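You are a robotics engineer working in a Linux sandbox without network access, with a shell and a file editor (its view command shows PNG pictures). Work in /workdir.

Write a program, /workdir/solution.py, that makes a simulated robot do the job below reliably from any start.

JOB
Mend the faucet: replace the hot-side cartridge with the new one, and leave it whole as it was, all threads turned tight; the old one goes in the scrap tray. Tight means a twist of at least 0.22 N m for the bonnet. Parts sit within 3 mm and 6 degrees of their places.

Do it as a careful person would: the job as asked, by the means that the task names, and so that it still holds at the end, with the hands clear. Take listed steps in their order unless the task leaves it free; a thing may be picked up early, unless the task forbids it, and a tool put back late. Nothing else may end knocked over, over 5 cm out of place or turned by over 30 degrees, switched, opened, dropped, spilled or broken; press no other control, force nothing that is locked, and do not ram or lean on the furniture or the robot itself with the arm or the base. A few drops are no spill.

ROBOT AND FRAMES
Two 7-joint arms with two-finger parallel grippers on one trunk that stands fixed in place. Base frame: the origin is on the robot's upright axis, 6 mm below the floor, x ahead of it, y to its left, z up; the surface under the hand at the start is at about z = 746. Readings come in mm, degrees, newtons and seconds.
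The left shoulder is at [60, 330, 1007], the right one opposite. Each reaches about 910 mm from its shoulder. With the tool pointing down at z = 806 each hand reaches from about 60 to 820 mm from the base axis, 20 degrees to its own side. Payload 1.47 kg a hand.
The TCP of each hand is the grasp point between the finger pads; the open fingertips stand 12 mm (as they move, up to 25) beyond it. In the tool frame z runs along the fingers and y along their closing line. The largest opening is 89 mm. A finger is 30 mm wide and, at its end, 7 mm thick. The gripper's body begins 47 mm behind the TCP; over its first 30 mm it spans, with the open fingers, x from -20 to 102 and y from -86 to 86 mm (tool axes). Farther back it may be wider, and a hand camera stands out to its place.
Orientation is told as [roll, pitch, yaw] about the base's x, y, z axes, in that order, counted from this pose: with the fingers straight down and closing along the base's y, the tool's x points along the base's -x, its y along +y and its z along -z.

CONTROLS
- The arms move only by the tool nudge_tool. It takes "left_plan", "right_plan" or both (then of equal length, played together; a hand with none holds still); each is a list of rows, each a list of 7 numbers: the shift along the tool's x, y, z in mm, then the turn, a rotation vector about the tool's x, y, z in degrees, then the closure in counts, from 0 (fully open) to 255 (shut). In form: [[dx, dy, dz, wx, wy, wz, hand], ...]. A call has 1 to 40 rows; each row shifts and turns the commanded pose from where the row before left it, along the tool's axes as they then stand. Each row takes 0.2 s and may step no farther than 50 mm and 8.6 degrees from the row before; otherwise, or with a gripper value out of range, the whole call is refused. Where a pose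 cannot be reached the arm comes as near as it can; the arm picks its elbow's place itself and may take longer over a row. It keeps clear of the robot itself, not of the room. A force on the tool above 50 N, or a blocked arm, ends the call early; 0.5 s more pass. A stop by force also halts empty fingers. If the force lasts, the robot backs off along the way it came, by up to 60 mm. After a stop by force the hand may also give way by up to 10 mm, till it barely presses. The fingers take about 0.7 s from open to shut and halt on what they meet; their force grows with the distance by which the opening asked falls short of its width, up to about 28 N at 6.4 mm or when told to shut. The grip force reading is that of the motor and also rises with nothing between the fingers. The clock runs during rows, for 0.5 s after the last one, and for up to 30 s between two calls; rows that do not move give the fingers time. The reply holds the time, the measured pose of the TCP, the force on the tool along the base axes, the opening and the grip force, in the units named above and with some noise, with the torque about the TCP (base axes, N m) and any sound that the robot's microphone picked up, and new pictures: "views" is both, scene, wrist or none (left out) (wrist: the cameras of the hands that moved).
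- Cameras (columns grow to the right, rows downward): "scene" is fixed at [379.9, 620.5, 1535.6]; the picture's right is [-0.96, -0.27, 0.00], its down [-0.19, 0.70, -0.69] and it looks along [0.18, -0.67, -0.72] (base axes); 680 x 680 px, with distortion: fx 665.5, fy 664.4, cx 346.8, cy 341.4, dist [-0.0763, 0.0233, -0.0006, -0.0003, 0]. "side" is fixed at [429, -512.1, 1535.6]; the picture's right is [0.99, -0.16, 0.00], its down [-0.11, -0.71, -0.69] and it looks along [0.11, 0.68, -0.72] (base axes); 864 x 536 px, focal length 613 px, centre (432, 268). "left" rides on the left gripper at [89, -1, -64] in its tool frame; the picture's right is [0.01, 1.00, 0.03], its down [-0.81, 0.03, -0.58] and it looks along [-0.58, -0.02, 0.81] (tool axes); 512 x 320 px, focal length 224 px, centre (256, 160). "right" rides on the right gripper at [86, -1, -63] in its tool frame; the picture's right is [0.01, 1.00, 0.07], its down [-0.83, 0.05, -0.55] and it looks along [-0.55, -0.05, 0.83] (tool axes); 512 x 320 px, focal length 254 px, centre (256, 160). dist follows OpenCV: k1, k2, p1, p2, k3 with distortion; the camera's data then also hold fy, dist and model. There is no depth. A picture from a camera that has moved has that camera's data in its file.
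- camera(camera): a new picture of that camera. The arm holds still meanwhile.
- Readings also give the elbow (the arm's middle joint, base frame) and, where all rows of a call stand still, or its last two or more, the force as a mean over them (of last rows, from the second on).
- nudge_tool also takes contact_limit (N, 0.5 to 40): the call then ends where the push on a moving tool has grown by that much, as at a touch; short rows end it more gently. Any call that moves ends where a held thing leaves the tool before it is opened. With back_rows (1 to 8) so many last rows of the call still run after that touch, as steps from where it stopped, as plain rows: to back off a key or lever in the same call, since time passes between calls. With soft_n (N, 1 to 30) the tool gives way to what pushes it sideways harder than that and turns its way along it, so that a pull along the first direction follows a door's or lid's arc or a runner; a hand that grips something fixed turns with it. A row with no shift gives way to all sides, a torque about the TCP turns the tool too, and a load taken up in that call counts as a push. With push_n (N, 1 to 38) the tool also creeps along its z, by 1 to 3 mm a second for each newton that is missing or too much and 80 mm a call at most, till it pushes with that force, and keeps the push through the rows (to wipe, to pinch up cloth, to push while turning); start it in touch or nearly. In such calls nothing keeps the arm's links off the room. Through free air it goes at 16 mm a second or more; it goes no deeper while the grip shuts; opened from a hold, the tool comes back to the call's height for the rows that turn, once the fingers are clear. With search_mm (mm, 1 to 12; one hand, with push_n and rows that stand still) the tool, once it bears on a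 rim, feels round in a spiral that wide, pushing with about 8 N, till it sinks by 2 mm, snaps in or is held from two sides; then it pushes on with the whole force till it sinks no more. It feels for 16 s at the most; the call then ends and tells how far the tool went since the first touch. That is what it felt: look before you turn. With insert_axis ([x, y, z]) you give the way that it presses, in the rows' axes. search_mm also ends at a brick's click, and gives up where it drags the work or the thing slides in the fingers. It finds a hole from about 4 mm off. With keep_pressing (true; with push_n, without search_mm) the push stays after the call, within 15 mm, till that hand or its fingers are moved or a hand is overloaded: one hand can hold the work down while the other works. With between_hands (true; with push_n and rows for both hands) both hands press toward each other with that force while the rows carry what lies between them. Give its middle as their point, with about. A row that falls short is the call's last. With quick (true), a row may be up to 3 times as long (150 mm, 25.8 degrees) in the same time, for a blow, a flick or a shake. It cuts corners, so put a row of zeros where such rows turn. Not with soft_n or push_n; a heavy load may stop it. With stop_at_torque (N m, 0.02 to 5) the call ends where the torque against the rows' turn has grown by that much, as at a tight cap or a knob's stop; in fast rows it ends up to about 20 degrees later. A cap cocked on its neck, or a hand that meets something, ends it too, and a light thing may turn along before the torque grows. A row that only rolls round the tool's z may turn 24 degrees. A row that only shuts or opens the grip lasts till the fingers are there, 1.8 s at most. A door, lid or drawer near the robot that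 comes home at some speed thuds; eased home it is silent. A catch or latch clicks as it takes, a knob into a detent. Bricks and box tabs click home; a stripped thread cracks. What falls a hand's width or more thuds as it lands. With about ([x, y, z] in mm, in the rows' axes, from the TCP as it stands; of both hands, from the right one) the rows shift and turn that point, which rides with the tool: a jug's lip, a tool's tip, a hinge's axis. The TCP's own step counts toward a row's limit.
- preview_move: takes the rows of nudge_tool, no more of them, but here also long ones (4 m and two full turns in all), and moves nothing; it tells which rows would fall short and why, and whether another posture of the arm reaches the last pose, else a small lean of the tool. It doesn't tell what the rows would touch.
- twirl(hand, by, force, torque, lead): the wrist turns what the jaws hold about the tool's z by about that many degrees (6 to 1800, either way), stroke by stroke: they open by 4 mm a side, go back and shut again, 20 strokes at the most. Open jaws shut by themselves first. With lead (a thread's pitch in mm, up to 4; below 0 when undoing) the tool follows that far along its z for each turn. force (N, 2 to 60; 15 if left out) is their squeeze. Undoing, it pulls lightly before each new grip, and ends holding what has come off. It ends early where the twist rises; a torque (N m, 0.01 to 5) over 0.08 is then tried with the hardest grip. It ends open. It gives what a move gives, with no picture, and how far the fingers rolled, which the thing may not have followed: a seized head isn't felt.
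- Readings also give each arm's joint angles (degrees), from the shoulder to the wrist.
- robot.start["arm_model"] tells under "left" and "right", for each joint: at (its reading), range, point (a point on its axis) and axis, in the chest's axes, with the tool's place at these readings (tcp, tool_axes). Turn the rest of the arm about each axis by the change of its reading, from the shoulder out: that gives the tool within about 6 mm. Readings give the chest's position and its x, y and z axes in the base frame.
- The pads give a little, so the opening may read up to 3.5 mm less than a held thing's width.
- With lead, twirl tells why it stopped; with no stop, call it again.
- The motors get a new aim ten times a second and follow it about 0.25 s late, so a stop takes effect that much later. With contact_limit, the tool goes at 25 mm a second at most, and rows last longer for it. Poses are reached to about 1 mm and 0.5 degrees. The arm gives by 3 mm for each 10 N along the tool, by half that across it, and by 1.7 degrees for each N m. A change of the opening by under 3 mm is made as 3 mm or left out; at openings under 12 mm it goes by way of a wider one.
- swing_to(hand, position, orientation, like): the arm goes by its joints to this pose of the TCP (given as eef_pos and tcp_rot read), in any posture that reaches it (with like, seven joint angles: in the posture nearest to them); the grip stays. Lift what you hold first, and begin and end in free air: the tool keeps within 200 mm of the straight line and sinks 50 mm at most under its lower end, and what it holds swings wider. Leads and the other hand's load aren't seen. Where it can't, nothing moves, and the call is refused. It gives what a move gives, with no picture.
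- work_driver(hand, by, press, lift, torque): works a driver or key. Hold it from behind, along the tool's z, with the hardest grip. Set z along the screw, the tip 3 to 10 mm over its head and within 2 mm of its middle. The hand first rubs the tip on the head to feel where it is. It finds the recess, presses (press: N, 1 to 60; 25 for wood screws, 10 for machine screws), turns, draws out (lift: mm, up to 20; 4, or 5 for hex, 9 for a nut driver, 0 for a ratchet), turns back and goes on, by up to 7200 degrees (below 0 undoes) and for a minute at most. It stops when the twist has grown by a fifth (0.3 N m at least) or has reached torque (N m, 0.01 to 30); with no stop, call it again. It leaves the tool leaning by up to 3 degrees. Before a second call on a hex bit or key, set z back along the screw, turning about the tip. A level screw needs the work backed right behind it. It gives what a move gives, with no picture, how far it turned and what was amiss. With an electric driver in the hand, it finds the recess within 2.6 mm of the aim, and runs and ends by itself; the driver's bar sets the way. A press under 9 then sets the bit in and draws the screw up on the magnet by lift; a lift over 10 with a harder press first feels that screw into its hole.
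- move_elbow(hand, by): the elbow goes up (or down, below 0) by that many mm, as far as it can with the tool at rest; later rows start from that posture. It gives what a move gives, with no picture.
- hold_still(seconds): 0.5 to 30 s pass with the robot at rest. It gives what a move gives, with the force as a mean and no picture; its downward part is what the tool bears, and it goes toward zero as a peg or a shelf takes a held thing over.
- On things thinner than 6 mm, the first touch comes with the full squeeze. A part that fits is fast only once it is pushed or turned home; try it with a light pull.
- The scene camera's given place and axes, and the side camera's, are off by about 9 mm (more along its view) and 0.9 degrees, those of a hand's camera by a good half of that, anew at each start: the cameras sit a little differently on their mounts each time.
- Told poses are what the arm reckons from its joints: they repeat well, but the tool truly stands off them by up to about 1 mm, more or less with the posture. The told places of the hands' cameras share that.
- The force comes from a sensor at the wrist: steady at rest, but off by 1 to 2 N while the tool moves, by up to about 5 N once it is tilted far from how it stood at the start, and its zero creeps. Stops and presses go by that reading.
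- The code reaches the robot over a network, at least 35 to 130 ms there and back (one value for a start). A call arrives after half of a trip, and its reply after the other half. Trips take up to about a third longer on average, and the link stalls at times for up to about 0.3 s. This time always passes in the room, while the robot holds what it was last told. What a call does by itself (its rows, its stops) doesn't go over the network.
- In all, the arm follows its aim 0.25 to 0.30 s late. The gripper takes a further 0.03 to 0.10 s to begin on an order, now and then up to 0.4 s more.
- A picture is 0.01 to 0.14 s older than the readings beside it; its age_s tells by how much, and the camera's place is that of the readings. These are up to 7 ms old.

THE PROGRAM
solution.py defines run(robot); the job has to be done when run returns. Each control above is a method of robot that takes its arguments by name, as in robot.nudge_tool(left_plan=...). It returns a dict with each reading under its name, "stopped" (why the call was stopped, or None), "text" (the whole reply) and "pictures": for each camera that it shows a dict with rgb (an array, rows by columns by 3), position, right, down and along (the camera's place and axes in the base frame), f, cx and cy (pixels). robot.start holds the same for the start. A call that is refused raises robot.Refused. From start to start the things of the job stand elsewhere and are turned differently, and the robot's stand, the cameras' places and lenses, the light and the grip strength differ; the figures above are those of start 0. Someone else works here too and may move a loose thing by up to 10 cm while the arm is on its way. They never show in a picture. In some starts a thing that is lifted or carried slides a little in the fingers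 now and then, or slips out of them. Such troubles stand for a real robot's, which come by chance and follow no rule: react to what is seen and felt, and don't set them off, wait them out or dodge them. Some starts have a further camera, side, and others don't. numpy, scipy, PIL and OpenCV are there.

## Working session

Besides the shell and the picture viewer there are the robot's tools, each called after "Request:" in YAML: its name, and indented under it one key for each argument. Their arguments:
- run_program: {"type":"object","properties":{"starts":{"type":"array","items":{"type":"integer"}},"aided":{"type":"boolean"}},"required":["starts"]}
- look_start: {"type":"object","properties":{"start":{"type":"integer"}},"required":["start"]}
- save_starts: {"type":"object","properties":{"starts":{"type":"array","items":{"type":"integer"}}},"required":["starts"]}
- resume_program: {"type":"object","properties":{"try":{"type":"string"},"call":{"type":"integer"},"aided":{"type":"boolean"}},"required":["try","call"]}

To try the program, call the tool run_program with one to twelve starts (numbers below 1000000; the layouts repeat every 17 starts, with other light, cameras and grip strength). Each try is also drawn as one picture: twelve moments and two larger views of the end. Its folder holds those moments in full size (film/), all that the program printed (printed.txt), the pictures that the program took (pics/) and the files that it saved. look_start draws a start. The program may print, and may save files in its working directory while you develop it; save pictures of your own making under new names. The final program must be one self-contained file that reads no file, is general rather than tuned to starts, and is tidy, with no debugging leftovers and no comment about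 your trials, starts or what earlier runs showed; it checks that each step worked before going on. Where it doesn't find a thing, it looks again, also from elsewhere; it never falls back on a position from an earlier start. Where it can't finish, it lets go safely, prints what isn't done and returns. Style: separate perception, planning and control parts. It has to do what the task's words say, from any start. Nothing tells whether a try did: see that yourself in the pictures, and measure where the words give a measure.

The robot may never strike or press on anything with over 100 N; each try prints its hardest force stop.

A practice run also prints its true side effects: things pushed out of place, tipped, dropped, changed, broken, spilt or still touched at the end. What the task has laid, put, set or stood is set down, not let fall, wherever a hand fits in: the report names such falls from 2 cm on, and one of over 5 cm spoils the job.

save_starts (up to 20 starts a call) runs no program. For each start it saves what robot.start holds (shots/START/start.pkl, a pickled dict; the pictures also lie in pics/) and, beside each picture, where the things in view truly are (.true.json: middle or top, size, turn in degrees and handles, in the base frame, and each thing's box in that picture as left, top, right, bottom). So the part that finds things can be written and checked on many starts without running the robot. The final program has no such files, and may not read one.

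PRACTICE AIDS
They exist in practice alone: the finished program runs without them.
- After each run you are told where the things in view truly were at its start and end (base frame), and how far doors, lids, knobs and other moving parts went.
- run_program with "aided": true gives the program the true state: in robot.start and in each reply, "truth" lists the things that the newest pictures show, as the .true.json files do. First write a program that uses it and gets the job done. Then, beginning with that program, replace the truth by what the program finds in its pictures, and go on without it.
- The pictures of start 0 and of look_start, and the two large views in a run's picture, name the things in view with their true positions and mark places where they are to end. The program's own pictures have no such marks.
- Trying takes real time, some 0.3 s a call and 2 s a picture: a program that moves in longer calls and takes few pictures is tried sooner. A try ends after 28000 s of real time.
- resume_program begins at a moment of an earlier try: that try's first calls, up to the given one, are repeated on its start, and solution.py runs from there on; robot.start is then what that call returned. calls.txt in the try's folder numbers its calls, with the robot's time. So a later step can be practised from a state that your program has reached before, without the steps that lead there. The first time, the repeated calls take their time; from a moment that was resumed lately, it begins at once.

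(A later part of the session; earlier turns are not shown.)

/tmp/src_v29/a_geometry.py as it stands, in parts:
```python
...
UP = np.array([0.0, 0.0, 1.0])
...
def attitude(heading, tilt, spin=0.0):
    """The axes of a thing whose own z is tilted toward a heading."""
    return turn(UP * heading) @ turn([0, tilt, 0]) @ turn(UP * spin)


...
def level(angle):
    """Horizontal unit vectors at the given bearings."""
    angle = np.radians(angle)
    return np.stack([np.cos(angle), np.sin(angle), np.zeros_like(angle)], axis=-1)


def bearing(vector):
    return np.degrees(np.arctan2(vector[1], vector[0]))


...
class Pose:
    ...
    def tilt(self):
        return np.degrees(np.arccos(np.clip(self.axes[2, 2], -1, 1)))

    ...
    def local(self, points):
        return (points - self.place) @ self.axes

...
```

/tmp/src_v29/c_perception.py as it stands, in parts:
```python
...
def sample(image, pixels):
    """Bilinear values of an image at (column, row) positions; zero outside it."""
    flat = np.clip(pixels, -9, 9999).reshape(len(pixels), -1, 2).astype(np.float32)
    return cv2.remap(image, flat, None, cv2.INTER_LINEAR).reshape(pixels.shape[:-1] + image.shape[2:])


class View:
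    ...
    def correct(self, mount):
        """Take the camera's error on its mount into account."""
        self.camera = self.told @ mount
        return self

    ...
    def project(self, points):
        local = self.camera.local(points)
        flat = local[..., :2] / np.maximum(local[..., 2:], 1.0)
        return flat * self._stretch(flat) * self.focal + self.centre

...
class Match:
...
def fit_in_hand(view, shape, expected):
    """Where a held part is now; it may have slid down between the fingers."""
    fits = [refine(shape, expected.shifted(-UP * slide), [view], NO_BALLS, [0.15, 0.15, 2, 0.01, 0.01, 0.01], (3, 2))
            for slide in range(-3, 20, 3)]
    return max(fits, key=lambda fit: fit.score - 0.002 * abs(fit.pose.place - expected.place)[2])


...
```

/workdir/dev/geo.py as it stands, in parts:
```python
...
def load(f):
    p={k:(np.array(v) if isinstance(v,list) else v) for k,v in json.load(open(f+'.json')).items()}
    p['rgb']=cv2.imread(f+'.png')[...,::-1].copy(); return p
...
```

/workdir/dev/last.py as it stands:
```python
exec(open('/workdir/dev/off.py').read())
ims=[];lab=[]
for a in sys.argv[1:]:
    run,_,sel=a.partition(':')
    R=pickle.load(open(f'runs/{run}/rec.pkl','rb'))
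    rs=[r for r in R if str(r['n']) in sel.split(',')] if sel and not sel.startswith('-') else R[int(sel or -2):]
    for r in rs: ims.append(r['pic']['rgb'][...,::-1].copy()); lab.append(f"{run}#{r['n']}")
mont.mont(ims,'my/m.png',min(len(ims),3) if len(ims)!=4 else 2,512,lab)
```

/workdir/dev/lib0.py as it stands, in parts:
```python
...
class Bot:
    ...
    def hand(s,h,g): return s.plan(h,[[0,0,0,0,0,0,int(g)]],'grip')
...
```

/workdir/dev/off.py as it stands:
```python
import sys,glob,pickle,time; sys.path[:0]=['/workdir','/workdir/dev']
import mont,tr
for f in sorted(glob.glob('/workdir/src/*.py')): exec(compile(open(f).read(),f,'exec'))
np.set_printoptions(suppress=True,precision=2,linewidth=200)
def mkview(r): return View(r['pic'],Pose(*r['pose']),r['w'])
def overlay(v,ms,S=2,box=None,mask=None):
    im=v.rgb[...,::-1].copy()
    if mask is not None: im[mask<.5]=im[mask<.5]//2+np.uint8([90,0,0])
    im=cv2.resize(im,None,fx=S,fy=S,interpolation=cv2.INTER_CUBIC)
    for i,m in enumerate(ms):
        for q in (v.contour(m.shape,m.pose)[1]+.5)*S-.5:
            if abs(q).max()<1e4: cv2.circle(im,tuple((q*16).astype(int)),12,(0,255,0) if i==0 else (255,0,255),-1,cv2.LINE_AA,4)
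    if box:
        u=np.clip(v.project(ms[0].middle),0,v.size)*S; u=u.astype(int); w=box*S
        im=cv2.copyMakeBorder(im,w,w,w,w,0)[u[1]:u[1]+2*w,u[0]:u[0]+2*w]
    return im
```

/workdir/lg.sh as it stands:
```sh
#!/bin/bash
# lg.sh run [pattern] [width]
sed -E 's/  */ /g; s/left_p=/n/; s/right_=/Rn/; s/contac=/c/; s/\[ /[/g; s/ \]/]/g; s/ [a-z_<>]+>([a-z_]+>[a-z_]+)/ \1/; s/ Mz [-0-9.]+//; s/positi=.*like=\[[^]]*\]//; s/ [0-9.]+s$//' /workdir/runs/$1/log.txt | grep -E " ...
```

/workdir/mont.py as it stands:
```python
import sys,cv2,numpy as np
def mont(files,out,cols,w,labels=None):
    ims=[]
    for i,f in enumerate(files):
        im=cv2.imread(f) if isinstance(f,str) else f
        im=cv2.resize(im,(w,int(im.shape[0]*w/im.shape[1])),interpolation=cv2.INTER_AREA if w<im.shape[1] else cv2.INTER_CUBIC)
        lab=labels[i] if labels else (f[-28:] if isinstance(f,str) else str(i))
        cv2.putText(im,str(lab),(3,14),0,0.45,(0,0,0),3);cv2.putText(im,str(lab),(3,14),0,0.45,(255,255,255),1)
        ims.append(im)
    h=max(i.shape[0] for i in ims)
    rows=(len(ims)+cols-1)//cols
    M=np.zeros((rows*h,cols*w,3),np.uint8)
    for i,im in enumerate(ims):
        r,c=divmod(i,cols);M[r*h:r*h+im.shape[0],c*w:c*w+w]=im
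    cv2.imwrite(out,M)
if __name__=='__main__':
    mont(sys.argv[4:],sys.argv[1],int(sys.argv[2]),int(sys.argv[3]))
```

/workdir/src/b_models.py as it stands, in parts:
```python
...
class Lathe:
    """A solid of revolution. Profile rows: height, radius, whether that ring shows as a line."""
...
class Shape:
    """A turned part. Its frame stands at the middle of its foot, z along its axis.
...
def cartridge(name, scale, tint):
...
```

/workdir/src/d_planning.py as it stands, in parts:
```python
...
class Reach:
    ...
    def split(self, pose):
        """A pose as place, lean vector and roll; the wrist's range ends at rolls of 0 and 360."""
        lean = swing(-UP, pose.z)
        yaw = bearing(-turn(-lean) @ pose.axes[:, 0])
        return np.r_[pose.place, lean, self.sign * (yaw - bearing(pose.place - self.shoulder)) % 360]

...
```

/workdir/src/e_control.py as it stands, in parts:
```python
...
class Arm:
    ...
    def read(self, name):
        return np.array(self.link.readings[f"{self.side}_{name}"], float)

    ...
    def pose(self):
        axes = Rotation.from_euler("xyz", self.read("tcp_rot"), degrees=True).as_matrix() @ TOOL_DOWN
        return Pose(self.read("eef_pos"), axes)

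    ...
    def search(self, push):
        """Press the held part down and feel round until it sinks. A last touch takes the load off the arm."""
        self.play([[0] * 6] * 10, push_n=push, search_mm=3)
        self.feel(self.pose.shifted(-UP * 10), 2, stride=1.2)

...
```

Request:
resume_program:
  try: "030_start16"
  call: 301
  aided: true

```text
start 16: the program ran to its end; ended at 937 s after 6 calls; force stops 0; side effects: none; picture: runs/031_start16/film.png
truly, at the start (base frame, mm): new cartridge middle [490.0, 42.0, 768.0], turned 68.0 degrees; bonnet middle [660.0, 184.0, 865.0], turned 148.0 degrees; hot cross handle middle [660.0, 184.0, 902.0], turned -93.0 degrees; bonnet middle [649.0, -33.0, 863.0], turned -93.0 degrees; cold cross handle middle [649.0, -33.0, 902.0], turned -93.0 degrees; scrap dish top [530.0, -153.0, 736.0], turned -91.0 degrees; scrap tray middle [530.0, -153.0, 744.0], turned -91.0 degrees
truly, at the end (base frame, mm): new cartridge middle [660.0, 184.0, 868.0], turned 89.0 degrees; bonnet middle [660.0, 184.0, 863.0], turned -114.0 degrees; hot cross handle middle [660.0, 184.0, 903.0], turned -93.0 degrees; bonnet middle [649.0, -33.0, 863.0], turned -93.0 degrees; cold cross handle middle [649.0, -33.0, 902.0], turned -93.0 degrees; hot-side cartridge middle [530.0, -154.0, 773.0], turned 22.0 degrees; scrap dish top [530.0, -153.0, 736.0], turned -91.0 degrees; faucet leaflet middle [870.0, 106.0, 862.0], turned -83.0 degrees; scrap tray middle [530.0, -153.0, 744.0], turned -91.0 degrees; dark slat middle [556.0, -503.0, 739.0], turned 177.0 degrees; dark slat middle [558.0, -457.0, 739.0], turned 177.0 degrees; dark slat middle [553.0, -549.0, 739.0], turned 177.0 degrees
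push [660.5 184.5 908.3] [-9.9, 2.3, 19.6] 61.6 ["left joints allow a turn about the tool's z of: [110.0, -270.0]"]
still [660.5 184.6 908.3] [-9.8, 2.4, 19.6] 61.6 []
sync [660.1 184.6 905.3] [-2.3, -0.1, -0.7] 61.6 ["left joints allow a turn about the tool's z of: [110.0, -270.0]", "stopped in row 4 (left hand): the force on the tool changed by as much as was asked; the commanded pose now lies on the row's line, as far along as the tool got"]
open [660.5 184.8 905.6] [-0.9, 0.2, -0.1] 86.8 ["left joints allow a turn about the tool's z of: [110.0, -270.0]"]
still [660.5 184.8 905.7] [-0.7, 0.2, -0.1] 86.8 []
up [660.3 185.1 951.2] [-0.8, 0.5, 0.0] 86.8 ["left joints allow a turn about the tool's z of: [110.0, -260.0]"]
```

```bash
cd /workdir && ./lg.sh 030_start6 . 200 > /tmp/l6.txt; grep -n 'TROUBLE' /tmp/l6.txt; n=$(grep -n 'TROUBLE the new cartridge slipped' /tmp/l6.txt | tail -1 | cut -d: -f1); sed -n "$((n-16)),$((n+16))p" /tmp/l6.txt
```

```text
159:TROUBLE the new cartridge slipped out of the fingers
403:TROUBLE the new cartridge is nowhere to be seen
563:TROUBLE the new cartridge is nowhere to be seen
718:TROUBLE the new cartridge is nowhere to be seen
867:TROUBLE the new cartridge is nowhere to be seen
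1004:TROUBLE the new cartridge is nowhere to be seen
#89 t305 travel>sweep n21 [611.5 298.6 856.9] [0. 0.2 165.] F [0.3 0.1 0.] w 34.8 j-15,-16
#90 pic left
 * refine [612.5 297.9 776.5] tilt0 yaw0 s0.59 d[0. 0. -0.]
 * refine [612.6 297.8 776.5] tilt0 yaw0 s0.57 d[0.1 -0.1 -0.]
 * confirm new cartridge True [612.5 297.9 776.5] tilt0 yaw0 s0.59
#91 t308 slide>feel n11 c5 [612. 298.7 807.] [0. 0.2 165.] F [0.2 0.1 0.3] w 34.8 j-13,-18
#92 t309 grip>set_opening n1 [612. 298.7 806.6] [-0.2 -0.3 165.] F [0. 0.1 0.1] w 8.4 j-13,-17
 T ('new c', [613, 299, 776], 53, 0)
#93 pic left
 * refine [612.4 298.7 776.5] tilt0 yaw0 s0.43 d[-0.1 0.8 0.]
#94 t312 slide>feel n11 c12 [611.9 297.6 857.4] [-0.2 -0.2 165.] F [0.3 0. -0.8] w 8.4 j-14,-16
 T ('new c', [613, 298, 827], 53, 0)
#95 t314 travel>sweep n13 [645.8 168.3 881.2] [-0.1 -0.2 153.8] F [0. -0.1 -0.3] w 0.0 j-8,-13 stopped in row 6 (left hand): the held thing left the tool; the commanded pose is now the measured one
 T ('new c', [621, 266, 753], 16, 89)
#96 t315 travel>sweep second=1 [319.3 -470.1 1106.7] [0. 0.1 13.7] F [0. -0.4 0.] w 88.8 j-3,140
 T ('new c', [622, 266, 752], 15, 90)
TROUBLE the new cartridge slipped out of the fingers
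#97 t316 release>set_opening n1 [645.8 168.2 881.4] [0. -0.1 153.8] F [0.3 -0.1 -0.2] w 34.8 j-8,-13
#98 t321 recover>feel n19 c40 [645.7 167.7 968.2] [0. -0.1 153.8] F [0.3 0.2 -0.2] w 34.8 j-8,-13
#99 t324 travel>sweep n14 [631.8 88.1 947.1] [0. -0.2 80.2] F [0.4 -0.1 0.1] w 34.8 j5,-75
#100 t325 travel>set_opening n1 [631.8 88.2 947.3] [-0.1 -0.2 80.1] F [0.5 0.1 0.] w 88.8 j5,-75
#101 pic left
#102 t331 travel>sweep n26 [660.7 248.6 948.2] [-0.2 -0.3 -100.2] F [0. -0.1 0.] w 88.8 j-27,79
#103 pic left
 * find_resting new cartridge [621.3 266.7 752.3] tilt90 yaw-76 s0.44 b1.19 | [581.3 -63.1 752.3] tilt90 yaw171 s0.44 b0.51 | [630.3 233.1 752.3] tilt90 yaw-75 s0.32 b1.22
#104 t338 travel>sweep n13 [638.9 273.7 858.1] [-0.1 0.1 -160.1] F [0.3 0. -0.2] w 88.8 j-16,19
#105 pic left
#106 t342 travel>sweep n18 [625. 247.8 859.7] [-0.2 0. 100.2] F [0. 0.2 0.] w 88.8 j-2,-72
#107 pic left
 * find_resting new cartridge [621.4 266.2 752.2] tilt90 yaw-75 s0.46 b1.37 | [630.6 232.4 752.3] tilt90 yaw-75 s0.36 b1.39
STEP seat the new cartridge
#108 t345 travel>set_opening n1 [625.1 247.8 860.] [-0.2 0. 100.2] F [0. 0.1 0.] w 48.8 j-2,-72
#109 t349 travel>sweep n15 [613.4 295.1 805.3] [0.4 59.9 105.4] F [0.5 0. -0.4] w 48.8 j7,-139
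```

```bash
cd /workdir && sed -n "176,222p" /tmp/l6.txt | grep -v ' pic '
```

```text
 * refine [621.6 266.5 752.2] tilt90 yaw-74 s0.42 d[0.1 0.1 -0.]
 * refine [621.6 266.5 752.2] tilt90 yaw-75 s0.43 d[0. 0. -0.]
 * confirm new cartridge True [621.6 266.5 752.2] tilt90 yaw-75 s0.43
#111 t352 slide>feel n11 c5 [623. 263.1 768.4] [0. 60.3 105.5] F [0.4 0.1 -0.5] w 48.8 j9,-142
#112 t353 grip>set_opening n1 [623. 263. 768.5] [-0.1 60.3 105.5] F [0.6 0.2 -0.4] w 22.8 j9,-142
 T ('new c', [622, 266, 752], 16, 90)
 * refine [622.3 266.8 752.2] tilt90 yaw-74 s0.65 d[0.8 0.3 0.]
#114 t356 slide>feel n12 c12 [614.3 295. 805.8] [0. 60.2 105.5] F [0.2 -0.1 -1.3] w 22.8 j7,-139
 T ('new c', [613, 298, 789], 16, 90)
#115 t361 travel>sweep n20 [598.5 167.8 819.7] [0. -29.7 80.2] F [0.3 0.1 -1.] w 22.8 j-16,-60
 T ('new c', [602, 184, 822], 27, 0)
 * fit_in_hand [601.6 183.8 823.5] tilt0 yaw80 s0.58 d[-0. 0. -0.]
#117 t363 set_down>feel n9 c4 [602.5 184.2 786.3] [0. -29.7 80.2] F [0.2 0.1 -0.8] w 22.8 j-16,-60
 T ('new c', [606, 201, 789], 27, 0)
#118 t366 set_down>feel n31 c3.5 [602.2 184.5 773.6] [0. -29.7 80.2] F [0.5 0. 0.1] w 22.8 j-16,-59 TOUCH 12 
 T ('new c', [605, 201, 776], 27, 0)
#119 t367 release>set_opening n1 [602.1 184.6 773.6] [0. -29.7 80.2] F [0.3 0.1 0.] w 48.8 j-16,-59
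#120 t370 slide>feel n12 c8.0 [598.8 167.5 820.7] [0. -29.7 80.2] F [-0.1 0.2 -0.1] w 48.8 j-15,-60
#121 t372 travel>set_opening n1 [598.8 167.7 820.5] [0. -29.7 79.7] F [0.2 0.2 -0.1] w 34.8 j-15,-60
#122 t376 travel>sweep n14 [605.4 201.5 857.3] [0. -0.4 125.4] F [0.2 0.1 -0.1] w 34.8 j-14,-46
 * refine [604.8 201. 776.6] tilt0 yaw80 s0.58 d[0. 0. -0.]
 * refine [604.8 201. 776.6] tilt0 yaw80 s0.58 d[0. -0. -0.]
 * confirm new cartridge True [604.8 201. 776.6] tilt0 yaw80 s0.58
#124 t379 slide>feel n12 c5 [604.3 199.7 806.7] [-0.1 0.1 125.3] F [0.2 0.1 -0.1] w 34.8 j-15,-48
#125 t380 grip>set_opening n1 [604.4 199.8 806.7] [-0.1 0.1 125.3] F [0.4 0.3 -0.2] w 8.4 j-15,-48
 T ('new c', [605, 201, 776], 26, 0)
 * refine [604.2 201.1 776.6] tilt0 yaw80 s0.38 d[-0.5 0.1 -0.]
#127 t383 slide>feel n12 c12 [604.3 200. 856.7] [-0.1 0.1 125.3] F [0.3 -0.3 -0.9] w 8.4 j-16,-46
 T ('new c', [605, 201, 826], 26, 0)
#128 t386 travel>sweep n10 [676.7 46.3 955.] [-0.1 0.2 105.2] F [0.3 0.1 -1.1] w 8.4 j-8,-52
 T ('new c', [677, 47, 925], 6, 0)
 * fit_in_hand [677. 47.5 915.6] tilt0 yaw60 s0.34 d[-0. -0. -9.2]
#130 t387 insert>feel n4 c4 [676. 44.7 944.] [-0.1 0.2 104.8] F [0.4 0. -0.8] w 8.4 j-7,-52
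 T ('new c', [676, 45, 914], 6, 0)
#131 t390 insert>feel n19 c4 [675.9 45.2 925.9] [-0.2 0.2 104.8] F [0.3 0. 0.3] w 8.4 j-7,-52 TOUCH 13 
 T ('new c', [676, 46, 895], 6, 0)
#132 t396 insert>feel n24 c35 [677.1 43.8 914.5] [-0.7 0.4 105.3] F [-3.4 1.3 18.9] w 8.4 j-7,-52
 T ('new c', [678, 45, 884], 5, 3)
#133 t397 insert>feel n2 c10 [677. 44.2 913.9] [-0.6 0.7 105.2] F [0. -1.4 17.] w 8.4 j-7,-52
#134 t399 release>set_opening n1 [677. 44.2 913.9] [-0.5 0.7 105.2] F [0.2 -0.2 0.3] w 34.4 j-7,-52
#135 t402 slide>feel n11 c8.0 [675.3 45.6 948.3] [0.6 -0.1 105.2] F [0.3 -0.2 -0.2] w 34.4 j-6,-52
```

```bash
cd /workdir && sed -n "223,262p" /tmp/l6.txt | grep -v ' pic '; python dev/last.py 030_start6:126,129
```

```text
#136 t403 travel>set_opening n1 [675.3 45.5 948.4] [0.2 -0.4 105.2] F [-0.1 -0.2 -0.1] w 0.0 j-7,-52
#137 t404 travel>sweep n3 [676.9 46.1 958.5] [0.2 0.4 105.2] F [0.1 -0.3 0.1] w 0.0 j-6,-52
#138 t407 feel_top>feel n27 c3 [677.2 46.6 943.6] [0.1 -0.2 105.2] F [0.3 -0.2 0.9] w 0.0 j-6,-52 TOUCH 13 
#139 t408 feel_top>feel n2 c40 [676.8 46.4 947.6] [0. -0.2 105.2] F [0.4 0.1 0.] w 0.0 j-6,-52
#140 t410 slide>feel n4 c8.0 [676.7 46.6 958.6] [0. -0.2 105.2] F [0.3 0.1 0.] w 0.0 j-6,-51
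#141 t411 travel>sweep n3 [676.7 46.7 958.6] [0.2 0.5 105.2] F [0.1 -0.1 -0.2] w 0.0 j-6,-52
#142 t417 feel_top>feel n40 c25 [678.5 44.9 941.6] [-0.8 1.3 105.1] F [-0.1 0.3 0.8] w 0.0 j-6,-52 TOUCH 28 
 T ('new c', [678, 45, 882], 5, 6)
#143 t418 feel_top>feel n2 c40 [679.4 44.2 944.5] [-0.9 1.3 105.] F [0.2 0. 0.] w 0.0 j-6,-52
#144 t420 feel_top>feel n18 c3 [678.5 44.9 941.6] [-0.5 0.9 105.1] F [0.2 -0.1 0.7] w 0.0 j-6,-52 TOUCH 5 (
#145 t420 feel_top>feel n2 c40 [678.4 44.6 946.] [-0.5 0.9 105.1] F [0.3 0. -0.3] w 0.0 j-6,-52
#146 t422 slide>feel n4 c8.0 [676.8 47.2 958.4] [-0.1 0.2 105.] F [0.3 -0.3 -0.2] w 0.0 j-6,-52
#147 t423 travel>sweep n3 [676.2 46.3 958.3] [-0.1 0.2 105.] F [0.3 -0.3 -0.2] w 0.0 j-6,-52
#148 t430 feel_top>feel n40 c38 [679.1 48.1 941.1] [-1.3 0.7 104.9] F [-0.8 0.4 1.8] w 0.0 j-5,-52 TOUCH 34 
 T ('new c', [679, 45, 881], 4, 6)
#149 t431 feel_top>feel n2 c40 [679.1 48.1 944.] [-1.2 0.8 104.9] F [0.2 -0.1 -0.1] w 0.0 j-5,-52
#150 t433 feel_top>feel n18 c3 [679.2 48.1 941.2] [-1.2 0.7 104.9] F [0.1 0.1 0.3] w 0.0 j-5,-52 TOUCH 5 (
#151 t434 feel_top>feel n2 c40 [679.2 48. 945.1] [-1.2 0.7 104.9] F [0.4 -0.1 -0.4] w 0.0 j-5,-52
#152 t435 slide>feel n4 c8.0 [676.4 45.8 958.9] [0. -0.2 105.] F [0.3 -0.1 -0.2] w 0.0 j-5,-51
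#153 t438 travel>sweep n11 [666. 38.4 972.9] [0.3 -19.7 39.9] F [0.4 -0.1 0.] w 0.0 j-1,-102
#154 t440 travel>set_opening n1 [666.1 38.4 973.] [0.3 -19.7 40.] F [0.3 0. 0.] w 88.8 j-1,-102
#156 t444 travel>sweep n19 [669. 50. 973.3] [0.2 0.1 160.2] F [0.4 -0.1 0.] w 88.8 j-11,1
 * fit_on_axis new cartridge [676.5 46.5 877.3] tilt0 yaw0 s0.25 d[-0. -0. 2.9]
#158 t449 travel>sweep n20 [663.8 124.9 948.] [0.1 -0.1 -80.5] F [0.3 0.1 -0.3] w 88.8 j-36,106
#160 t457 travel>sweep n36 [616.9 -7.9 946.9] [-0.1 0. 40.1] F [0.5 0.1 -0.2] w 88.8 j7,-106
 * find_resting new cartridge [726.6 -208.1 752.3] tilt90 yaw-66 s0.27 b1.17 | [691.1 -120.2 777.9] tilt90 yaw108 s0.19 b0.69 | [672.6 112.6 752.3] tilt90 yaw3 s0.16 b0.61
#162 t465 rest_arms>sweep n23 [317.8 469.1 1109.4] [-0.2 -0.1 99.6] F [0.3 -0.4 0.] w 88.8 j-15,-97
#163 t467 rest_arms>unwind  [317.8 468.9 1108.9] [-0.1 -0.1 99.5] F [0.1 -0.2 0.] w 88.8 j0,-108
#164 t471 travel>sweep Rn17 [647.7 -198.4 1052.7] [0.1 0.2 80.] F [-0.2 -0.3 0.] w 88.8 j14,116
#166 t475 travel>sweep Rn19 [629.5 -174.8 1055.7] [0. 25.4 -160.] F [0.4 0.5 0.7] w 88.8 j26,-5
#168 t478 travel>sweep Rn12 [659.7 -132.1 1053.4] [0. 0.2 -99.9] F [0. -0.1 -0.1] w 88.8 j30,-53
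#170 t481 travel>sweep Rn12 [627.5 -143.6 1053.4] [-0.3 0. -40.2] F [-0.4 -0.2 -0.3] w 88.8 j44,-110
```

View /workdir/my/m.png

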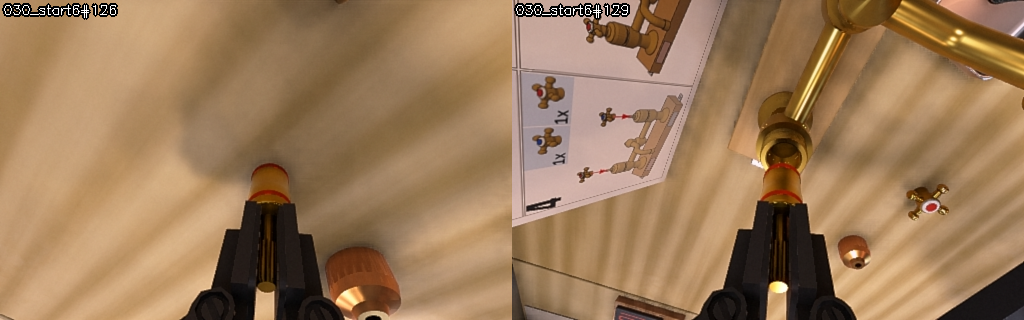

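```bash
cd /workdir && cat dev/off.py; cat dev/ed.py; cat dev/last.py; ls dev
```

```text
import sys,glob,pickle,time; sys.path[:0]=['/workdir','/workdir/dev']
import mont,tr
for f in sorted(glob.glob('/workdir/src/*.py')): exec(compile(open(f).read(),f,'exec'))
np.set_printoptions(suppress=True,precision=2,linewidth=200)
def mkview(r): return View(r['pic'],Pose(*r['pose']),r['w'])
def overlay(v,ms,S=2,box=None,mask=None):
    im=v.rgb[...,::-1].copy()
    if mask is not None: im[mask<.5]=im[mask<.5]//2+np.uint8([90,0,0])
    im=cv2.resize(im,None,fx=S,fy=S,interpolation=cv2.INTER_CUBIC)
    for i,m in enumerate(ms):
        for q in (v.contour(m.shape,m.pose)[1]+.5)*S-.5:
            if abs(q).max()<1e4: cv2.circle(im,tuple((q*16).astype(int)),12,(0,255,0) if i==0 else (255,0,255),-1,cv2.LINE_AA,4)
    if box:
        u=np.clip(v.project(ms[0].middle),0,v.size)*S; u=u.astype(int); w=box*S
        im=cv2.copyMakeBorder(im,w,w,w,w,0)[u[1]:u[1]+2*w,u[0]:u[0]+2*w]
    return im
def sub(f,a,b,n=1):
    f={'a':'a_geometry','b':'b_models','c':'c_perception','d':'d_planning','e':'e_control','f':'f_job'}.get(f,f)
    f=f if '.' in f else f'/workdir/src/{f}.py'
    s=open(f).read(); assert s.count(a)==n,(f,a,s.count(a)); open(f,'w').write(s.replace(a,b))

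def between(f,a,b,new):
    f='/workdir/src/'+{'a':'a_geometry','b':'b_models','c':'c_perception','d':'d_planning','e':'e_control','f':'f_job'}[f]+'.py'
    s=open(f).read(); assert s.count(a)==1,(a,s.count(a)); i=s.index(a); k=s.index(b,i); open(f,'w').write(s[:i]+new+s[k:])
exec(open('/workdir/dev/off.py').read())
ims=[];lab=[]
for a in sys.argv[1:]:
    run,_,sel=a.partition(':')
    R=pickle.load(open(f'runs/{run}/rec.pkl','rb'))
    rs=[r for r in R if str(r['n']) in sel.split(',')] if sel and not sel.startswith('-') else R[int(sel or -2):]
    for r in rs: ims.append(r['pic']['rgb'][...,::-1].copy()); lab.append(f"{run}#{r['n']}")
mont.mont(ims,'my/m.png',min(len(ims),3) if len(ims)!=4 else 2,512,lab)
arm0.py
capdata.py
e1.py
e2.py
e3.py
e4.py
e5.py
e6.py
e7.py
ed.py
geo.py
harness.py
last.py
lib0.py
off.py
probe.py
probe2.py
slips.py
t12.py
t_b.py
t_body.py
t_c1.py
t_caps.py
t_col.py
t_mc.py
t_mc2.py
t_one.py
t_plan.py
t_route.py
t_sup.py
t_sup2.py
t_tray.py
x_rel.py
x_resume.py
```

```bash
cd /workdir && grep -h "fit_in_hand" runs/0[123]*/log.txt | sed -E 's/.*s([0-9.]+) d\[(.*)\].*/\1 \2/' | awk '{z=$4; if (z<-1.5||z>1.5) print}' | sort -k4 -n | head -60; grep -h "fit_in_hand" runs/0[123]*/log.txt | wc -l
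```

```text
0.38 -0.   0.  -9.3
0.34 -0.  -0.  -9.2
0.39  0.   0.  -9.1
0.42  0.  0. -9.
0.30 -0.   0.  -8.9
0.34 -0.  -0.  -8.8
0.38 -0.  -0.  -8.8
0.43 -0.  -0.  -8.4
0.23  0.   0.  -8.2
0.30 -0.  -0.  -8.2
0.41 -0.   0.  -8.2
0.39 -0.  -0.  -7.8
0.33 -0. -0. -6.
0.26  0.   0.  -5.8
0.45 -0.  -0.  -5.5
0.44 -0.   0.  -5.4
0.24 -0.  -0.  -5.1
0.51  0.  0. -5.
0.56  0. -0. -5.
0.61  0.   0.  -3.8
0.34 -0.  -0.  -3.4
0.64 -0.  -0.  -3.3
0.48 -0. -0. -3.
0.09 -0.  -0.  -2.8
0.37 -0.  -0.  -2.8
0.62  0.   0.1 -2.8
0.61  0.   0.  -2.6
0.33 -0.  -0.1 -2.5
0.51 -0.  -0.  -2.5
0.27 -0.  -0.  -2.4
0.36 -0.1 -0.1 -2.4
0.45  0.   0.1 -2.4
0.46  0.  -0.  -2.4
0.45  0.  -0.  -2.3
0.27  0.   0.  -2.2
0.17 -0. -0. -2.
0.34  0.  0. -2.
0.37 -0.  0. -2.
0.46 -0.   0.  -1.7
0.48 -0.   0.  -1.6
0.39 -0.  -0.   2.5
0.52 -0.   0.   2.6
0.33 -0.   0.   2.7
0.36 -0.   0.   2.8
0.27 -0. -0.  3.
0.39  0.  -0.   3.1
0.48 -0.   0.   3.4
0.28 -0.  -0.   3.5
0.35 0.  0.  3.5
0.39 -0.  0.  4.
0.52 0.  0.  4.3
207
```

```bash
cd /workdir && cat > dev/t_hand0.py <<'EOF'
exec(open('/workdir/dev/off.py').read())
import os,re
D=[]
for d in sorted(glob.glob('runs/0*/rec.pkl')):
    try: R=pickle.load(open(d,'rb'))
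    except Exception: continue
    if not R or not isinstance(R[0],dict) or 'tag' not in R[0]: continue
    log=open(os.path.dirname(d)+'/log.txt').read()
    sc=re.findall(r'scale ([0-9.]+)',log)
    if not sc: continue
    sc=float(sc[-1]); last=None
    for r in R:
        if r['tag']=='pick': last=r
        if r['tag']=='bring_over' and last is not None:
            T0,T1=Pose(*last['pose']),Pose(*r['pose'])
            c={n:np.array(t['centre'],float) for n,t in r['truth'].items() if 'centre' in t and n in last['truth']}
            n=min(c,key=lambda n:np.linalg.norm(T1.local(c[n])-[0,0,20]))
            l0=T0.local(np.array(last['truth'][n]['centre'],float)); l1=T1.local(c[n])
            m=re.search(r'#%d pic.*?fit_in_hand \[([^\]]*)\] tilt(\d+) yaw(-?\d+) s([0-9.]+) d\[([^\]]*)\]'%r['n'],log,re.S)
            if not m: continue
            est=np.array(m.group(5).split(),float); true=T1.axes@(l1-l0)
            D.append(dict(run=d.split('/')[1],name=n,a=last,b=r,scale=sc,true=true,est=est,mid=np.array(m.group(1).split(),float),tilt=int(m.group(2)),yaw=int(m.group(3))))
            if np.abs(true).max()>1.6 or abs(est[2])>2.5: print(d.split('/')[1],r['n'],n[:7],'true',true.round(1),'est',est[2],m.group(4),'tilt',r['truth'][n]['tilt'],m.group(2),'lean %.0f'%(180-T1.tilt))
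print(len(D)); pickle.dump(D,open('/tmp/hand.pkl','wb'))
EOF
python dev/t_hand0.py
```

```text
Traceback (most recent call last):
  File "/workdir/dev/t_hand0.py", line 8, in <module>
    log=open(os.path.dirname(d)+'/log.txt').read()
        ~~~~^^^^^^^^^^^^^^^^^^^^^^^^^^^^^^^
FileNotFoundError: [Errno 2] No such file or directory: 'runs/006_start0/log.txt'
```

```bash
cd /workdir && sed -i "s/^    log=open/    if not os.path.exists(os.path.dirname(d)+'\/log.txt'): continue\n    log=open/" dev/t_hand0.py && python dev/t_hand0.py
```

```text
012_start3 85 hot-sid true [-0.4 -1.8 -4.3] est -3.3 0.64 tilt 3 0 lean 0
021_start12 78 hot-sid true [ 0.3 -0.2 -0. ] est 4.3 0.52 tilt 1 0 lean 0
022_start14 46 hot cro true [ 0.7 -0.4 -1.7] est -0.3 0.45 tilt 2 0 lean 0
022_start14 76 hot-sid true [-1.3 -1.1 -0.3] est -5.1 0.24 tilt 2 0 lean 16
022_start14 95 new car true [ 0.6 -2.  -0. ] est -8.4 0.43 tilt 0 0 lean 0
022_start2 105 bonnet true [ 2.4  1.2 -0.8] est -0.0 0.58 tilt 0 0 lean 0
022_start2 135 new car true [-0.9  2.5 -0.8] est 0.4 0.62 tilt 0 0 lean 10
022_start2 147 new car true [1.7 1.  0. ] est -1.6 0.48 tilt 0 0 lean 0
022_start9 71 bonnet true [-0.3  0.2 -3.9] est -5.0 0.51 tilt 0 0 lean 0
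023_start14 80 hot-sid true [-0.6 -0.  -1. ] est -8.2 0.23 tilt 3 0 lean 16
023_start14 98 new car true [-2.5 -1.9  0.6] est -8.8 0.38 tilt 0 0 lean 1
023_start6 76 hot-sid true [ 1.9 -0.1  0.4] est 3.1 0.39 tilt 2 0 lean 9
023_start6 100 new car true [ 0.4 -0.3  0.7] est -5.4 0.44 tilt 3 0 lean 0
023_start6 113 new car true [-0.4  0.3  1.2] est 3.4 0.48 tilt 3 0 lean 0
023_start9 89 hot-sid true [-1.4  0.4  0.1] est 2.7 0.33 tilt 0 0 lean 24
023_start9 107 new car true [-0.1  0.8 -0.1] est -7.8 0.39 tilt 0 0 lean 0
029_start0 75 hot-sid true [-0.3 -2.1 -0.1] est 2.6 0.52 tilt 2 0 lean 0
029_start0 108 new car true [ 0.  -1.1 -0.6] est -9.3 0.38 tilt 0 0 lean 0
029_start13 48 hot cro true [  1.1  30.6 -42.9] est 0.2 0.00 tilt 52 1 lean 1
029_start13 86 hot-sid true [ 1.3 -0.5  0. ] est -5.5 0.45 tilt 4 0 lean 8
029_start15 127 new car true [-0.3 -0.2 -1.7] est -2.6 0.61 tilt 85 86 lean 5
029_start4 70 bonnet true [ 0.2 -0.3 -0.2] est -2.8 0.09 tilt 1 0 lean 0
029_start4 100 new car true [ 0.3  0.3 -2.1] est -3.0 0.48 tilt 0 1 lean 1
029_start4 120 bonnet true [-0.4  0.3 -4.8] est -5.0 0.56 tilt 0 1 lean 1
029_start5 82 hot-sid true [ 1.1 -0.2 -5.3] est -3.8 0.61 tilt 0 0 lean 8
029_start5 100 new car true [-0.2  0.5 -1.9] est -2.8 0.37 tilt 0 0 lean 1
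029_start7 72 bonnet true [ 0.4  0.7 -0.3] est 3.5 0.35 tilt 0 0 lean 0
029_start7 102 new car true [ 0.7 -0.3 -0.4] est -8.2 0.30 tilt 0 0 lean 0
030_start1 100 new car true [ 0.7 -0.1  0.6] est -8.2 0.41 tilt 0 0 lean 0
030_start12 106 new car true [ 0.2 -0.9  0.3] est -9.1 0.39 tilt 0 0 lean 0
030_start16 50 hot cro true [-0.5 -1.9 -2.9] est -5.8 0.26 tilt 11 0 lean 0
030_start16 163 hot-sid true [ 0.4 -0.1  1.2] est -2.8 0.62 tilt 15 15 lean 59
030_start6 78 hot-sid true [ 0.8  0.5 -0.4] est 4.0 0.39 tilt 3 0 lean 8
030_start6 129 new car true [-0.7 -0.2  0.7] est -9.2 0.34 tilt 0 0 lean 0
171
```

```bash
cd /workdir && cat > dev/t_hand1.py <<'EOF'
exec(open('/workdir/dev/off.py').read())
D=pickle.load(open('/tmp/hand.pkl','rb'))
ims=[];lab=[]
for d in D:
    if (d['run'],d['b']['n']) in [('030_start6',129),('030_start12',106),('029_start0',108),('030_start6',78),('029_start13',86),('029_start15',127),('030_start16',163),('029_start5',82)]:
        r=d['b']; v=mkview(r).correct(Pose(*r['mount'])); th=cartridge('x',d['scale'],1)
        ax=attitude(d['yaw'],d['tilt']); mid=d['mid']-d['est']
        m=Match(th.shape,Pose(mid-ax@th.shape.middle,ax))
        ims.append(overlay(v,[m],S=4,box=50)); lab.append(f"{d['run']}#{r['n']}")
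mont.mont(ims,'my/m.png',4,400,lab)
EOF
python dev/t_hand1.py
```

```text
(no output)
```

View /workdir/my/m.png

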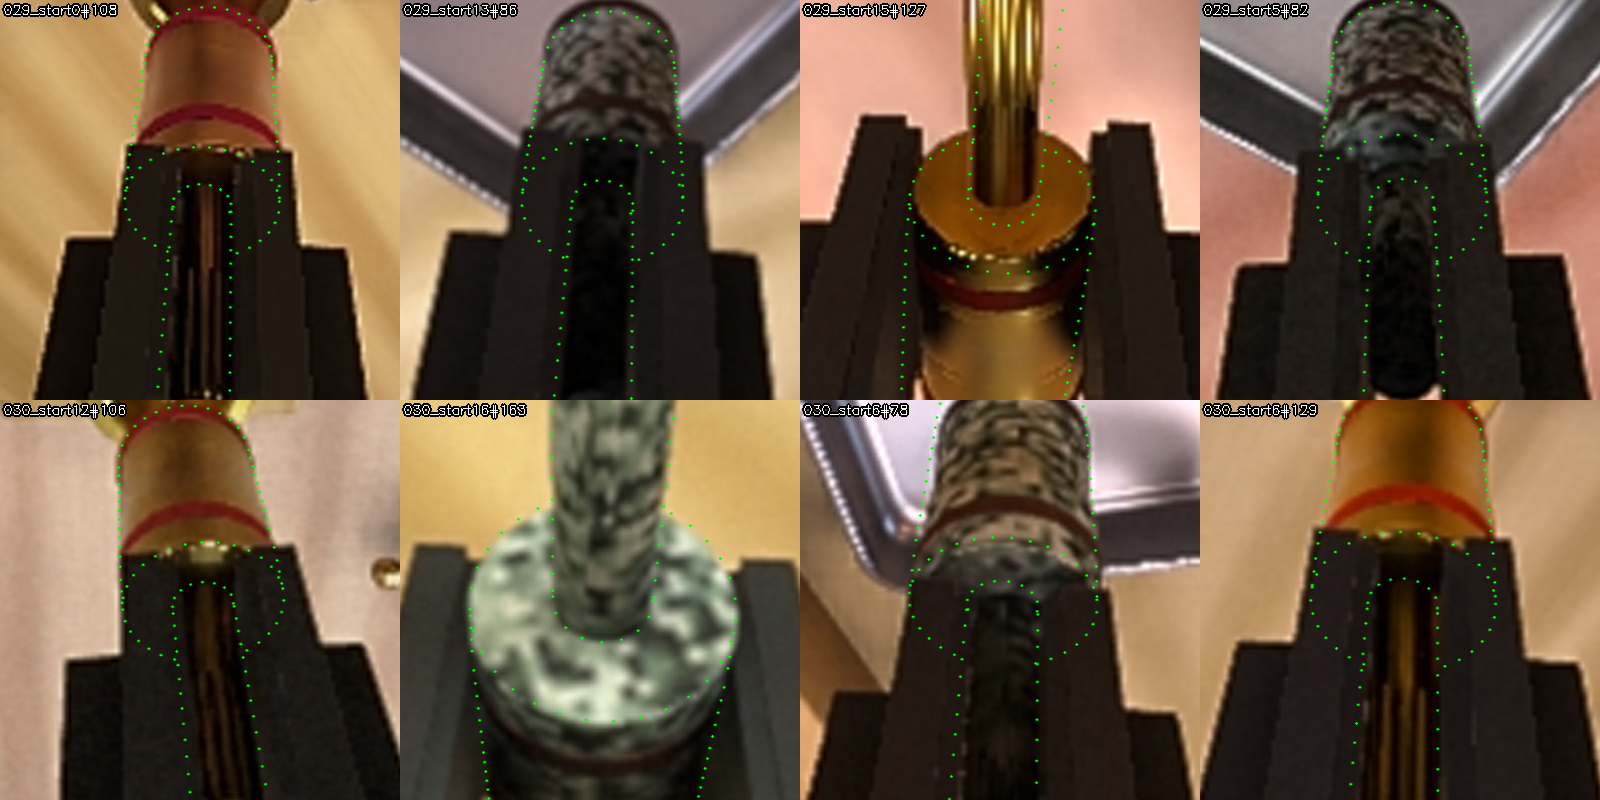

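```bash
cd /workdir && cat > dev/t_hand2.py <<'EOF'
exec(open('/workdir/dev/off.py').read())
D=pickle.load(open('/tmp/hand.pkl','rb'))
zs=np.arange(-4,38,.25); P=[]
for d in D:
    if d['name'].startswith('new') and np.abs(d['true']).max()<1.3 and d['run']>'020':
        r=d['b']; v=mkview(r).correct(Pose(*r['mount'])); th=cartridge('x',d['scale'],1)
        if d['tilt']>2: continue
        mid=d['mid']-d['est']; pose=Pose(mid-th.shape.middle)
        b=bearing(v.camera.place-pose.place)
        pts=pose.place+(level(b+np.array([-30,-15,0,15,30.]))[None]*10.7+zs[:,None,None]*UP)*d['scale']
        c=sample(v.log,v.project(pts)).mean(1); red=c[:,0]-c[:,1]
        g=np.gradient(ndimage.gaussian_filter1d(red,1.5))
        def e(lo,hi,s): m=(zs>lo)&(zs<hi); return zs[m][(s*g[m]).argmax()]
        print(d['run'],r['n'],'%.2f'%d['scale'],'lean %.0f'%(180-Pose(*r['pose']).tilt),e(-3,6,1),e(2,12,-1),e(18,28,1),e(22,31,-1))
EOF
python dev/t_hand2.py
```

```text
021_start12 97 1.04 lean 25 1.0 3.75 26.5 29.0
021_start12 109 1.04 lean 0 0.0 4.25 26.25 29.0
022_start16 143 1.09 lean 24 1.25 4.0 26.5 29.0
022_start16 299 1.09 lean 31 0.0 3.5 25.75 28.75
022_start16 312 1.09 lean 0 -0.75 4.75 26.25 29.5
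023_start10 126 1.04 lean 0 0.0 4.0 25.75 28.5
023_start6 94 1.07 lean 0 -0.25 5.0 26.25 29.25
023_start6 100 1.07 lean 0 -2.75 2.25 26.0 29.25
023_start6 113 1.07 lean 0 4.0 7.5 25.0 22.25
023_start9 107 1.02 lean 0 0.25 4.75 26.5 29.25
029_start0 96 1.06 lean 24 0.0 3.25 25.75 28.5
029_start0 108 1.06 lean 0 -1.0 3.25 25.25 28.5
029_start1 120 1.10 lean 30 -0.25 4.0 26.25 29.25
029_start1 135 1.10 lean 0 0.5 3.5 25.5 28.25
029_start11 149 1.00 lean 0 -1.25 4.25 25.75 28.75
029_start13 104 1.01 lean 1 0.0 3.25 25.0 27.75
029_start15 149 0.98 lean 30 -0.75 3.0 25.5 28.25
029_start15 162 0.98 lean 0 -0.25 4.25 26.0 29.0
029_start7 102 0.97 lean 0 0.75 4.25 26.0 28.75
029_start8 90 0.94 lean 0 1.25 4.5 26.0 29.0
030_start1 100 1.10 lean 0 1.25 5.0 27.0 29.75
030_start12 94 1.04 lean 25 1.0 4.0 26.5 29.25
030_start12 106 1.04 lean 0 -0.25 3.5 25.75 28.75
030_start15 100 0.98 lean 0 -0.25 4.25 25.75 28.75
030_start16 229 1.08 lean 16 0.75 3.5 25.75 28.25
030_start16 241 1.08 lean 0 -1.5 4.0 25.5 28.5
030_start5 102 1.04 lean 0 -0.25 5.0 26.75 29.5
030_start6 116 1.07 lean 30 0.25 4.0 26.25 29.25
030_start6 129 1.07 lean 0 -0.75 3.75 25.5 28.5
```

```bash
cd /workdir && cp -r src /tmp/src_v30 && cat dev/t_sup.py dev/t_sup2.py; cat > dev/t_hand3.py <<'EOF'
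exec(open('/workdir/dev/off.py').read())
D=pickle.load(open('/tmp/hand.pkl','rb'))
def cart(scale,rings):
    prof=[(0,10.6,1)]+([(4,10.7,1)] if rings>1 else [])+[(15,10.7,0)]+([(26,10.8,1),(28.9,10.8,1)] if rings else [(27,10.8,0)])+[(34,10.6,1),(34,4,1),(50,4,0),(66,4,0),(67,3,0)]
    return Shape([Lathe(prof,scale)])
for rings in (0,1,2):
    E={}
    for d in D:
        if d['run']<'020' or d['tilt']>2: continue
        r=d['b']; v=mkview(r).correct(Pose(*r['mount']))
        if d['name'][:5] not in('new c','hot-s'): continue
        sh=cart(d['scale'],rings); mid=d['mid']-d['est']; pose=Pose(mid-sh.middle)
        m=fit_in_hand(v,sh,pose); E.setdefault(d['name'],[]).append((round((m.pose.place-pose.place)[2]-d['true'][2],1),m.score))
    for n,e in E.items(): e=np.array(e); print(rings,n,np.sort(e[:,0]),'score %.2f min %.2f'%(e[:,1].mean(),e[:,1].min()))
EOF
python dev/t_hand3.py
```

```text
__name__='x'
exec(open('/workdir/dev/t_plan.py').read())
import re
from scipy.linalg import eigvalsh
def support2(shape, pose, views, balls):
    agreed = shown = 0.0
    for view in views:
        _, n, miss, quality, share = edge_offsets(view, shape, pose, balls, 3)
        if share > 0.15:
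            slack = max(1.2, 0.8 / view.pixel_size(pose.place))
            q=quality * np.exp(-0.5 * (miss / slack) ** 2)
            agreed += share * eigvalsh((n.T*q)@n,n.T@n+np.eye(2))[0]
            shown += share
    return agreed / max(shown, 0.4)
N={'new cartridge':('new','new cartridge'),'old cartridge':('old','hot-side cartridge'),'scrap tray':('tray','scrap dish'),'handle':('handle','hot cross handle'),'bonnet':('bonnet','bonnet')}
res={}
for run in sys.argv[1:]:
    s=int(run.split('start')[1]); j=world(s%17); rec={r['n']:r for r in pickle.load(open(f'runs/{run}/rec.pkl','rb'))}
    pics=[]; done=set()
    for l in open(f'runs/{run}/log.txt'):
        m=re.match(r'#(\d+) pic',l)
        if m: pics.append(int(m[1]))
        m=re.match(r' +\* find_resting ([a-z ]+) (\[.*)',l)
        if not m or pics[-1]<30: continue
        th=getattr(j,N[m[1]][0]); rs=[rec[n] for n in pics[-2:]]
        vs=[mkview(r).correct(Pose(*r['mount'])) for r in rs]
        R=Room(j.faucet,j.place.leaflet,[] if th is j.tray else [j.tray])
        p=np.array(re.match(r'\[([^]]*)\]',m[2])[1].split(),float)
        far=np.linalg.norm(vs[0].camera.place-p)>280
        key=(m[1],far,*(p//20))
        if key in done: continue
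        done.add(key)
        fs=find_resting(th,vs,R,lambda q:apart(q,p)<35,near=not far)
        if not fs: continue
        f=fs[0]; t=rs[-1]['truth'].get(N[m[1]][1]); ok=apart(np.array(t.get('centre',t.get('top'))),f.middle)<9
        res.setdefault((N[m[1]][0],bool(ok),'far' if far else 'near'),[]).append("%d"%(100*f.score)+("(%.1f)"%apart(np.array(t.get("centre",t.get("top"))),f.middle) if ok else ""))
for k in sorted(res): print(*k,*res[k])
__name__='x'
exec(open('/workdir/dev/t_plan.py').read())
import re
from scipy.linalg import eigvalsh
def support2(shape, pose, views, balls):
    agreed = shown = 0.0
    for view in views:
        _, n, miss, quality, share = edge_offsets(view, shape, pose, balls, 3)
        if share > 0.15:
            slack = max(1.2, 0.8 / view.pixel_size(pose.place))
            q=quality * np.exp(-0.5 * (miss / slack) ** 2)
            agreed += share * eigvalsh((n.T*q)@n,n.T@n+np.eye(2))[0]
            shown += share
    return agreed / max(shown, 0.4)
N={'new cartridge':('new','new cartridge'),'old cartridge':('old','hot-side cartridge'),'scrap tray':('tray','scrap dish'),'handle':('handle','hot cross handle'),'bonnet':('bonnet','bonnet')}
res={}; ims=[]
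for run in sys.argv[1:]:
    s=int(run.split('start')[1]); j=world(s%17); rec={r['n']:r for r in pickle.load(open(f'runs/{run}/rec.pkl','rb'))}
    pics=[]; done=set()
    for l in open(f'runs/{run}/log.txt'):
        m=re.match(r'#(\d+) pic',l)
        if m: pics.append(int(m[1]))
        m=re.match(r' +\* find_resting ([a-z ]+) (\[.*)',l)
        if not m or pics[-1]<30: continue
        th=getattr(j,N[m[1]][0]); rs=[rec[n] for n in pics[-2:]]
        vs=[mkview(r).correct(Pose(*r['mount'])) for r in rs]
        R=Room(j.faucet,j.place.leaflet,[] if th is j.tray else [j.tray])
        p=np.array(re.match(r'\[([^]]*)\]',m[2])[1].split(),float)
        far=np.linalg.norm(vs[0].camera.place-p)>280
        key=(m[1],far,*(p//20))
        if key in done: continue
        done.add(key)
        fs=find_resting(th,vs,R,lambda q:apart(q,p)<35,near=not far)
        if not fs: continue
        f=fs[0]; t=rs[-1]['truth'].get(N[m[1]][1]); ok=apart(np.array(t.get('centre',t.get('top'))),f.middle)<9
        if ok and apart(np.array(t.get('centre',t.get('top'))),f.middle)>3: print(run,pics[-2:],m[1],ok,f.middle,f.pose.tilt,t.get('centre',t.get('top'))); ims+=[overlay(v,[f],2,70) for v in vs]
        res.setdefault((N[m[1]][0],bool(ok),'far' if far else 'near'),[]).append("%d"%(100*f.score)+("(%.1f)"%apart(np.array(t.get("centre",t.get("top"))),f.middle) if ok else ""))
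mont.mont(ims,'my/m.png',4,280)
0 hot-side cartridge [-5.5 -5.  -5.  -1.9 -1.8 -1.7 -1.3 -0.6 -0.6 -0.5 -0.3 -0.2  0.1  0.1  0.1  0.2  0.3  0.5  0.6  0.6  0.6  0.8  0.8  1.7  2.6  2.8  4.   4.4] score 0.42 min 0.00
0 new cartridge [-9.4 -8.7 -8.7 -8.6 -8.3 -6.1 -5.9 -1.4 -1.2 -1.2 -1.  -0.9 -0.9 -0.9 -0.8 -0.7 -0.6 -0.6 -0.5 -0.4 -0.3 -0.2 -0.1 -0.1  0.   0.1  0.1  0.3  0.4  0.6  0.7  0.9  0.9  1.   1.1  2.1  4.1] score 0.45 min 0.17
1 hot-side cartridge [-5.5 -4.9 -4.7 -1.8 -1.8 -1.5 -0.7 -0.6 -0.3 -0.2 -0.2 -0.   0.1  0.1  0.1  0.2  0.3  0.5  0.5  0.6  0.6  0.7  0.7  1.7  2.5  2.9  3.7  4. ] score 0.41 min 0.00
1 new cartridge [-3.9 -1.2 -1.2 -1.1 -0.8 -0.7 -0.6 -0.6 -0.6 -0.6 -0.5 -0.5 -0.4 -0.3 -0.2 -0.2 -0.1 -0.1  0.1  0.1  0.2  0.2  0.2  0.2  0.2  0.2  0.3  0.4  0.5  0.5  0.6  0.6  0.7  0.7  1.   1.2  2. ] score 0.52 min 0.24
2 hot-side cartridge [-7.9 -5.5 -5.4 -5.  -3.1 -2.2 -1.1 -0.7 -0.4 -0.3 -0.2 -0.1  0.   0.1  0.1  0.3  0.3  0.4  0.4  0.4  0.5  0.5  0.5  1.6  2.3  2.7  3.6  3.8] score 0.45 min 0.00
2 new cartridge [-3.8 -1.8 -1.2 -1.1 -1.1 -0.7 -0.7 -0.7 -0.5 -0.5 -0.5 -0.5 -0.4 -0.4 -0.2 -0.2 -0.2 -0.2 -0.1  0.1  0.1  0.1  0.1  0.2  0.2  0.2  0.3  0.3  0.4  0.5  0.6  0.6  0.6  0.6  1.   1.4  2. ] score 0.55 min 0.26
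```

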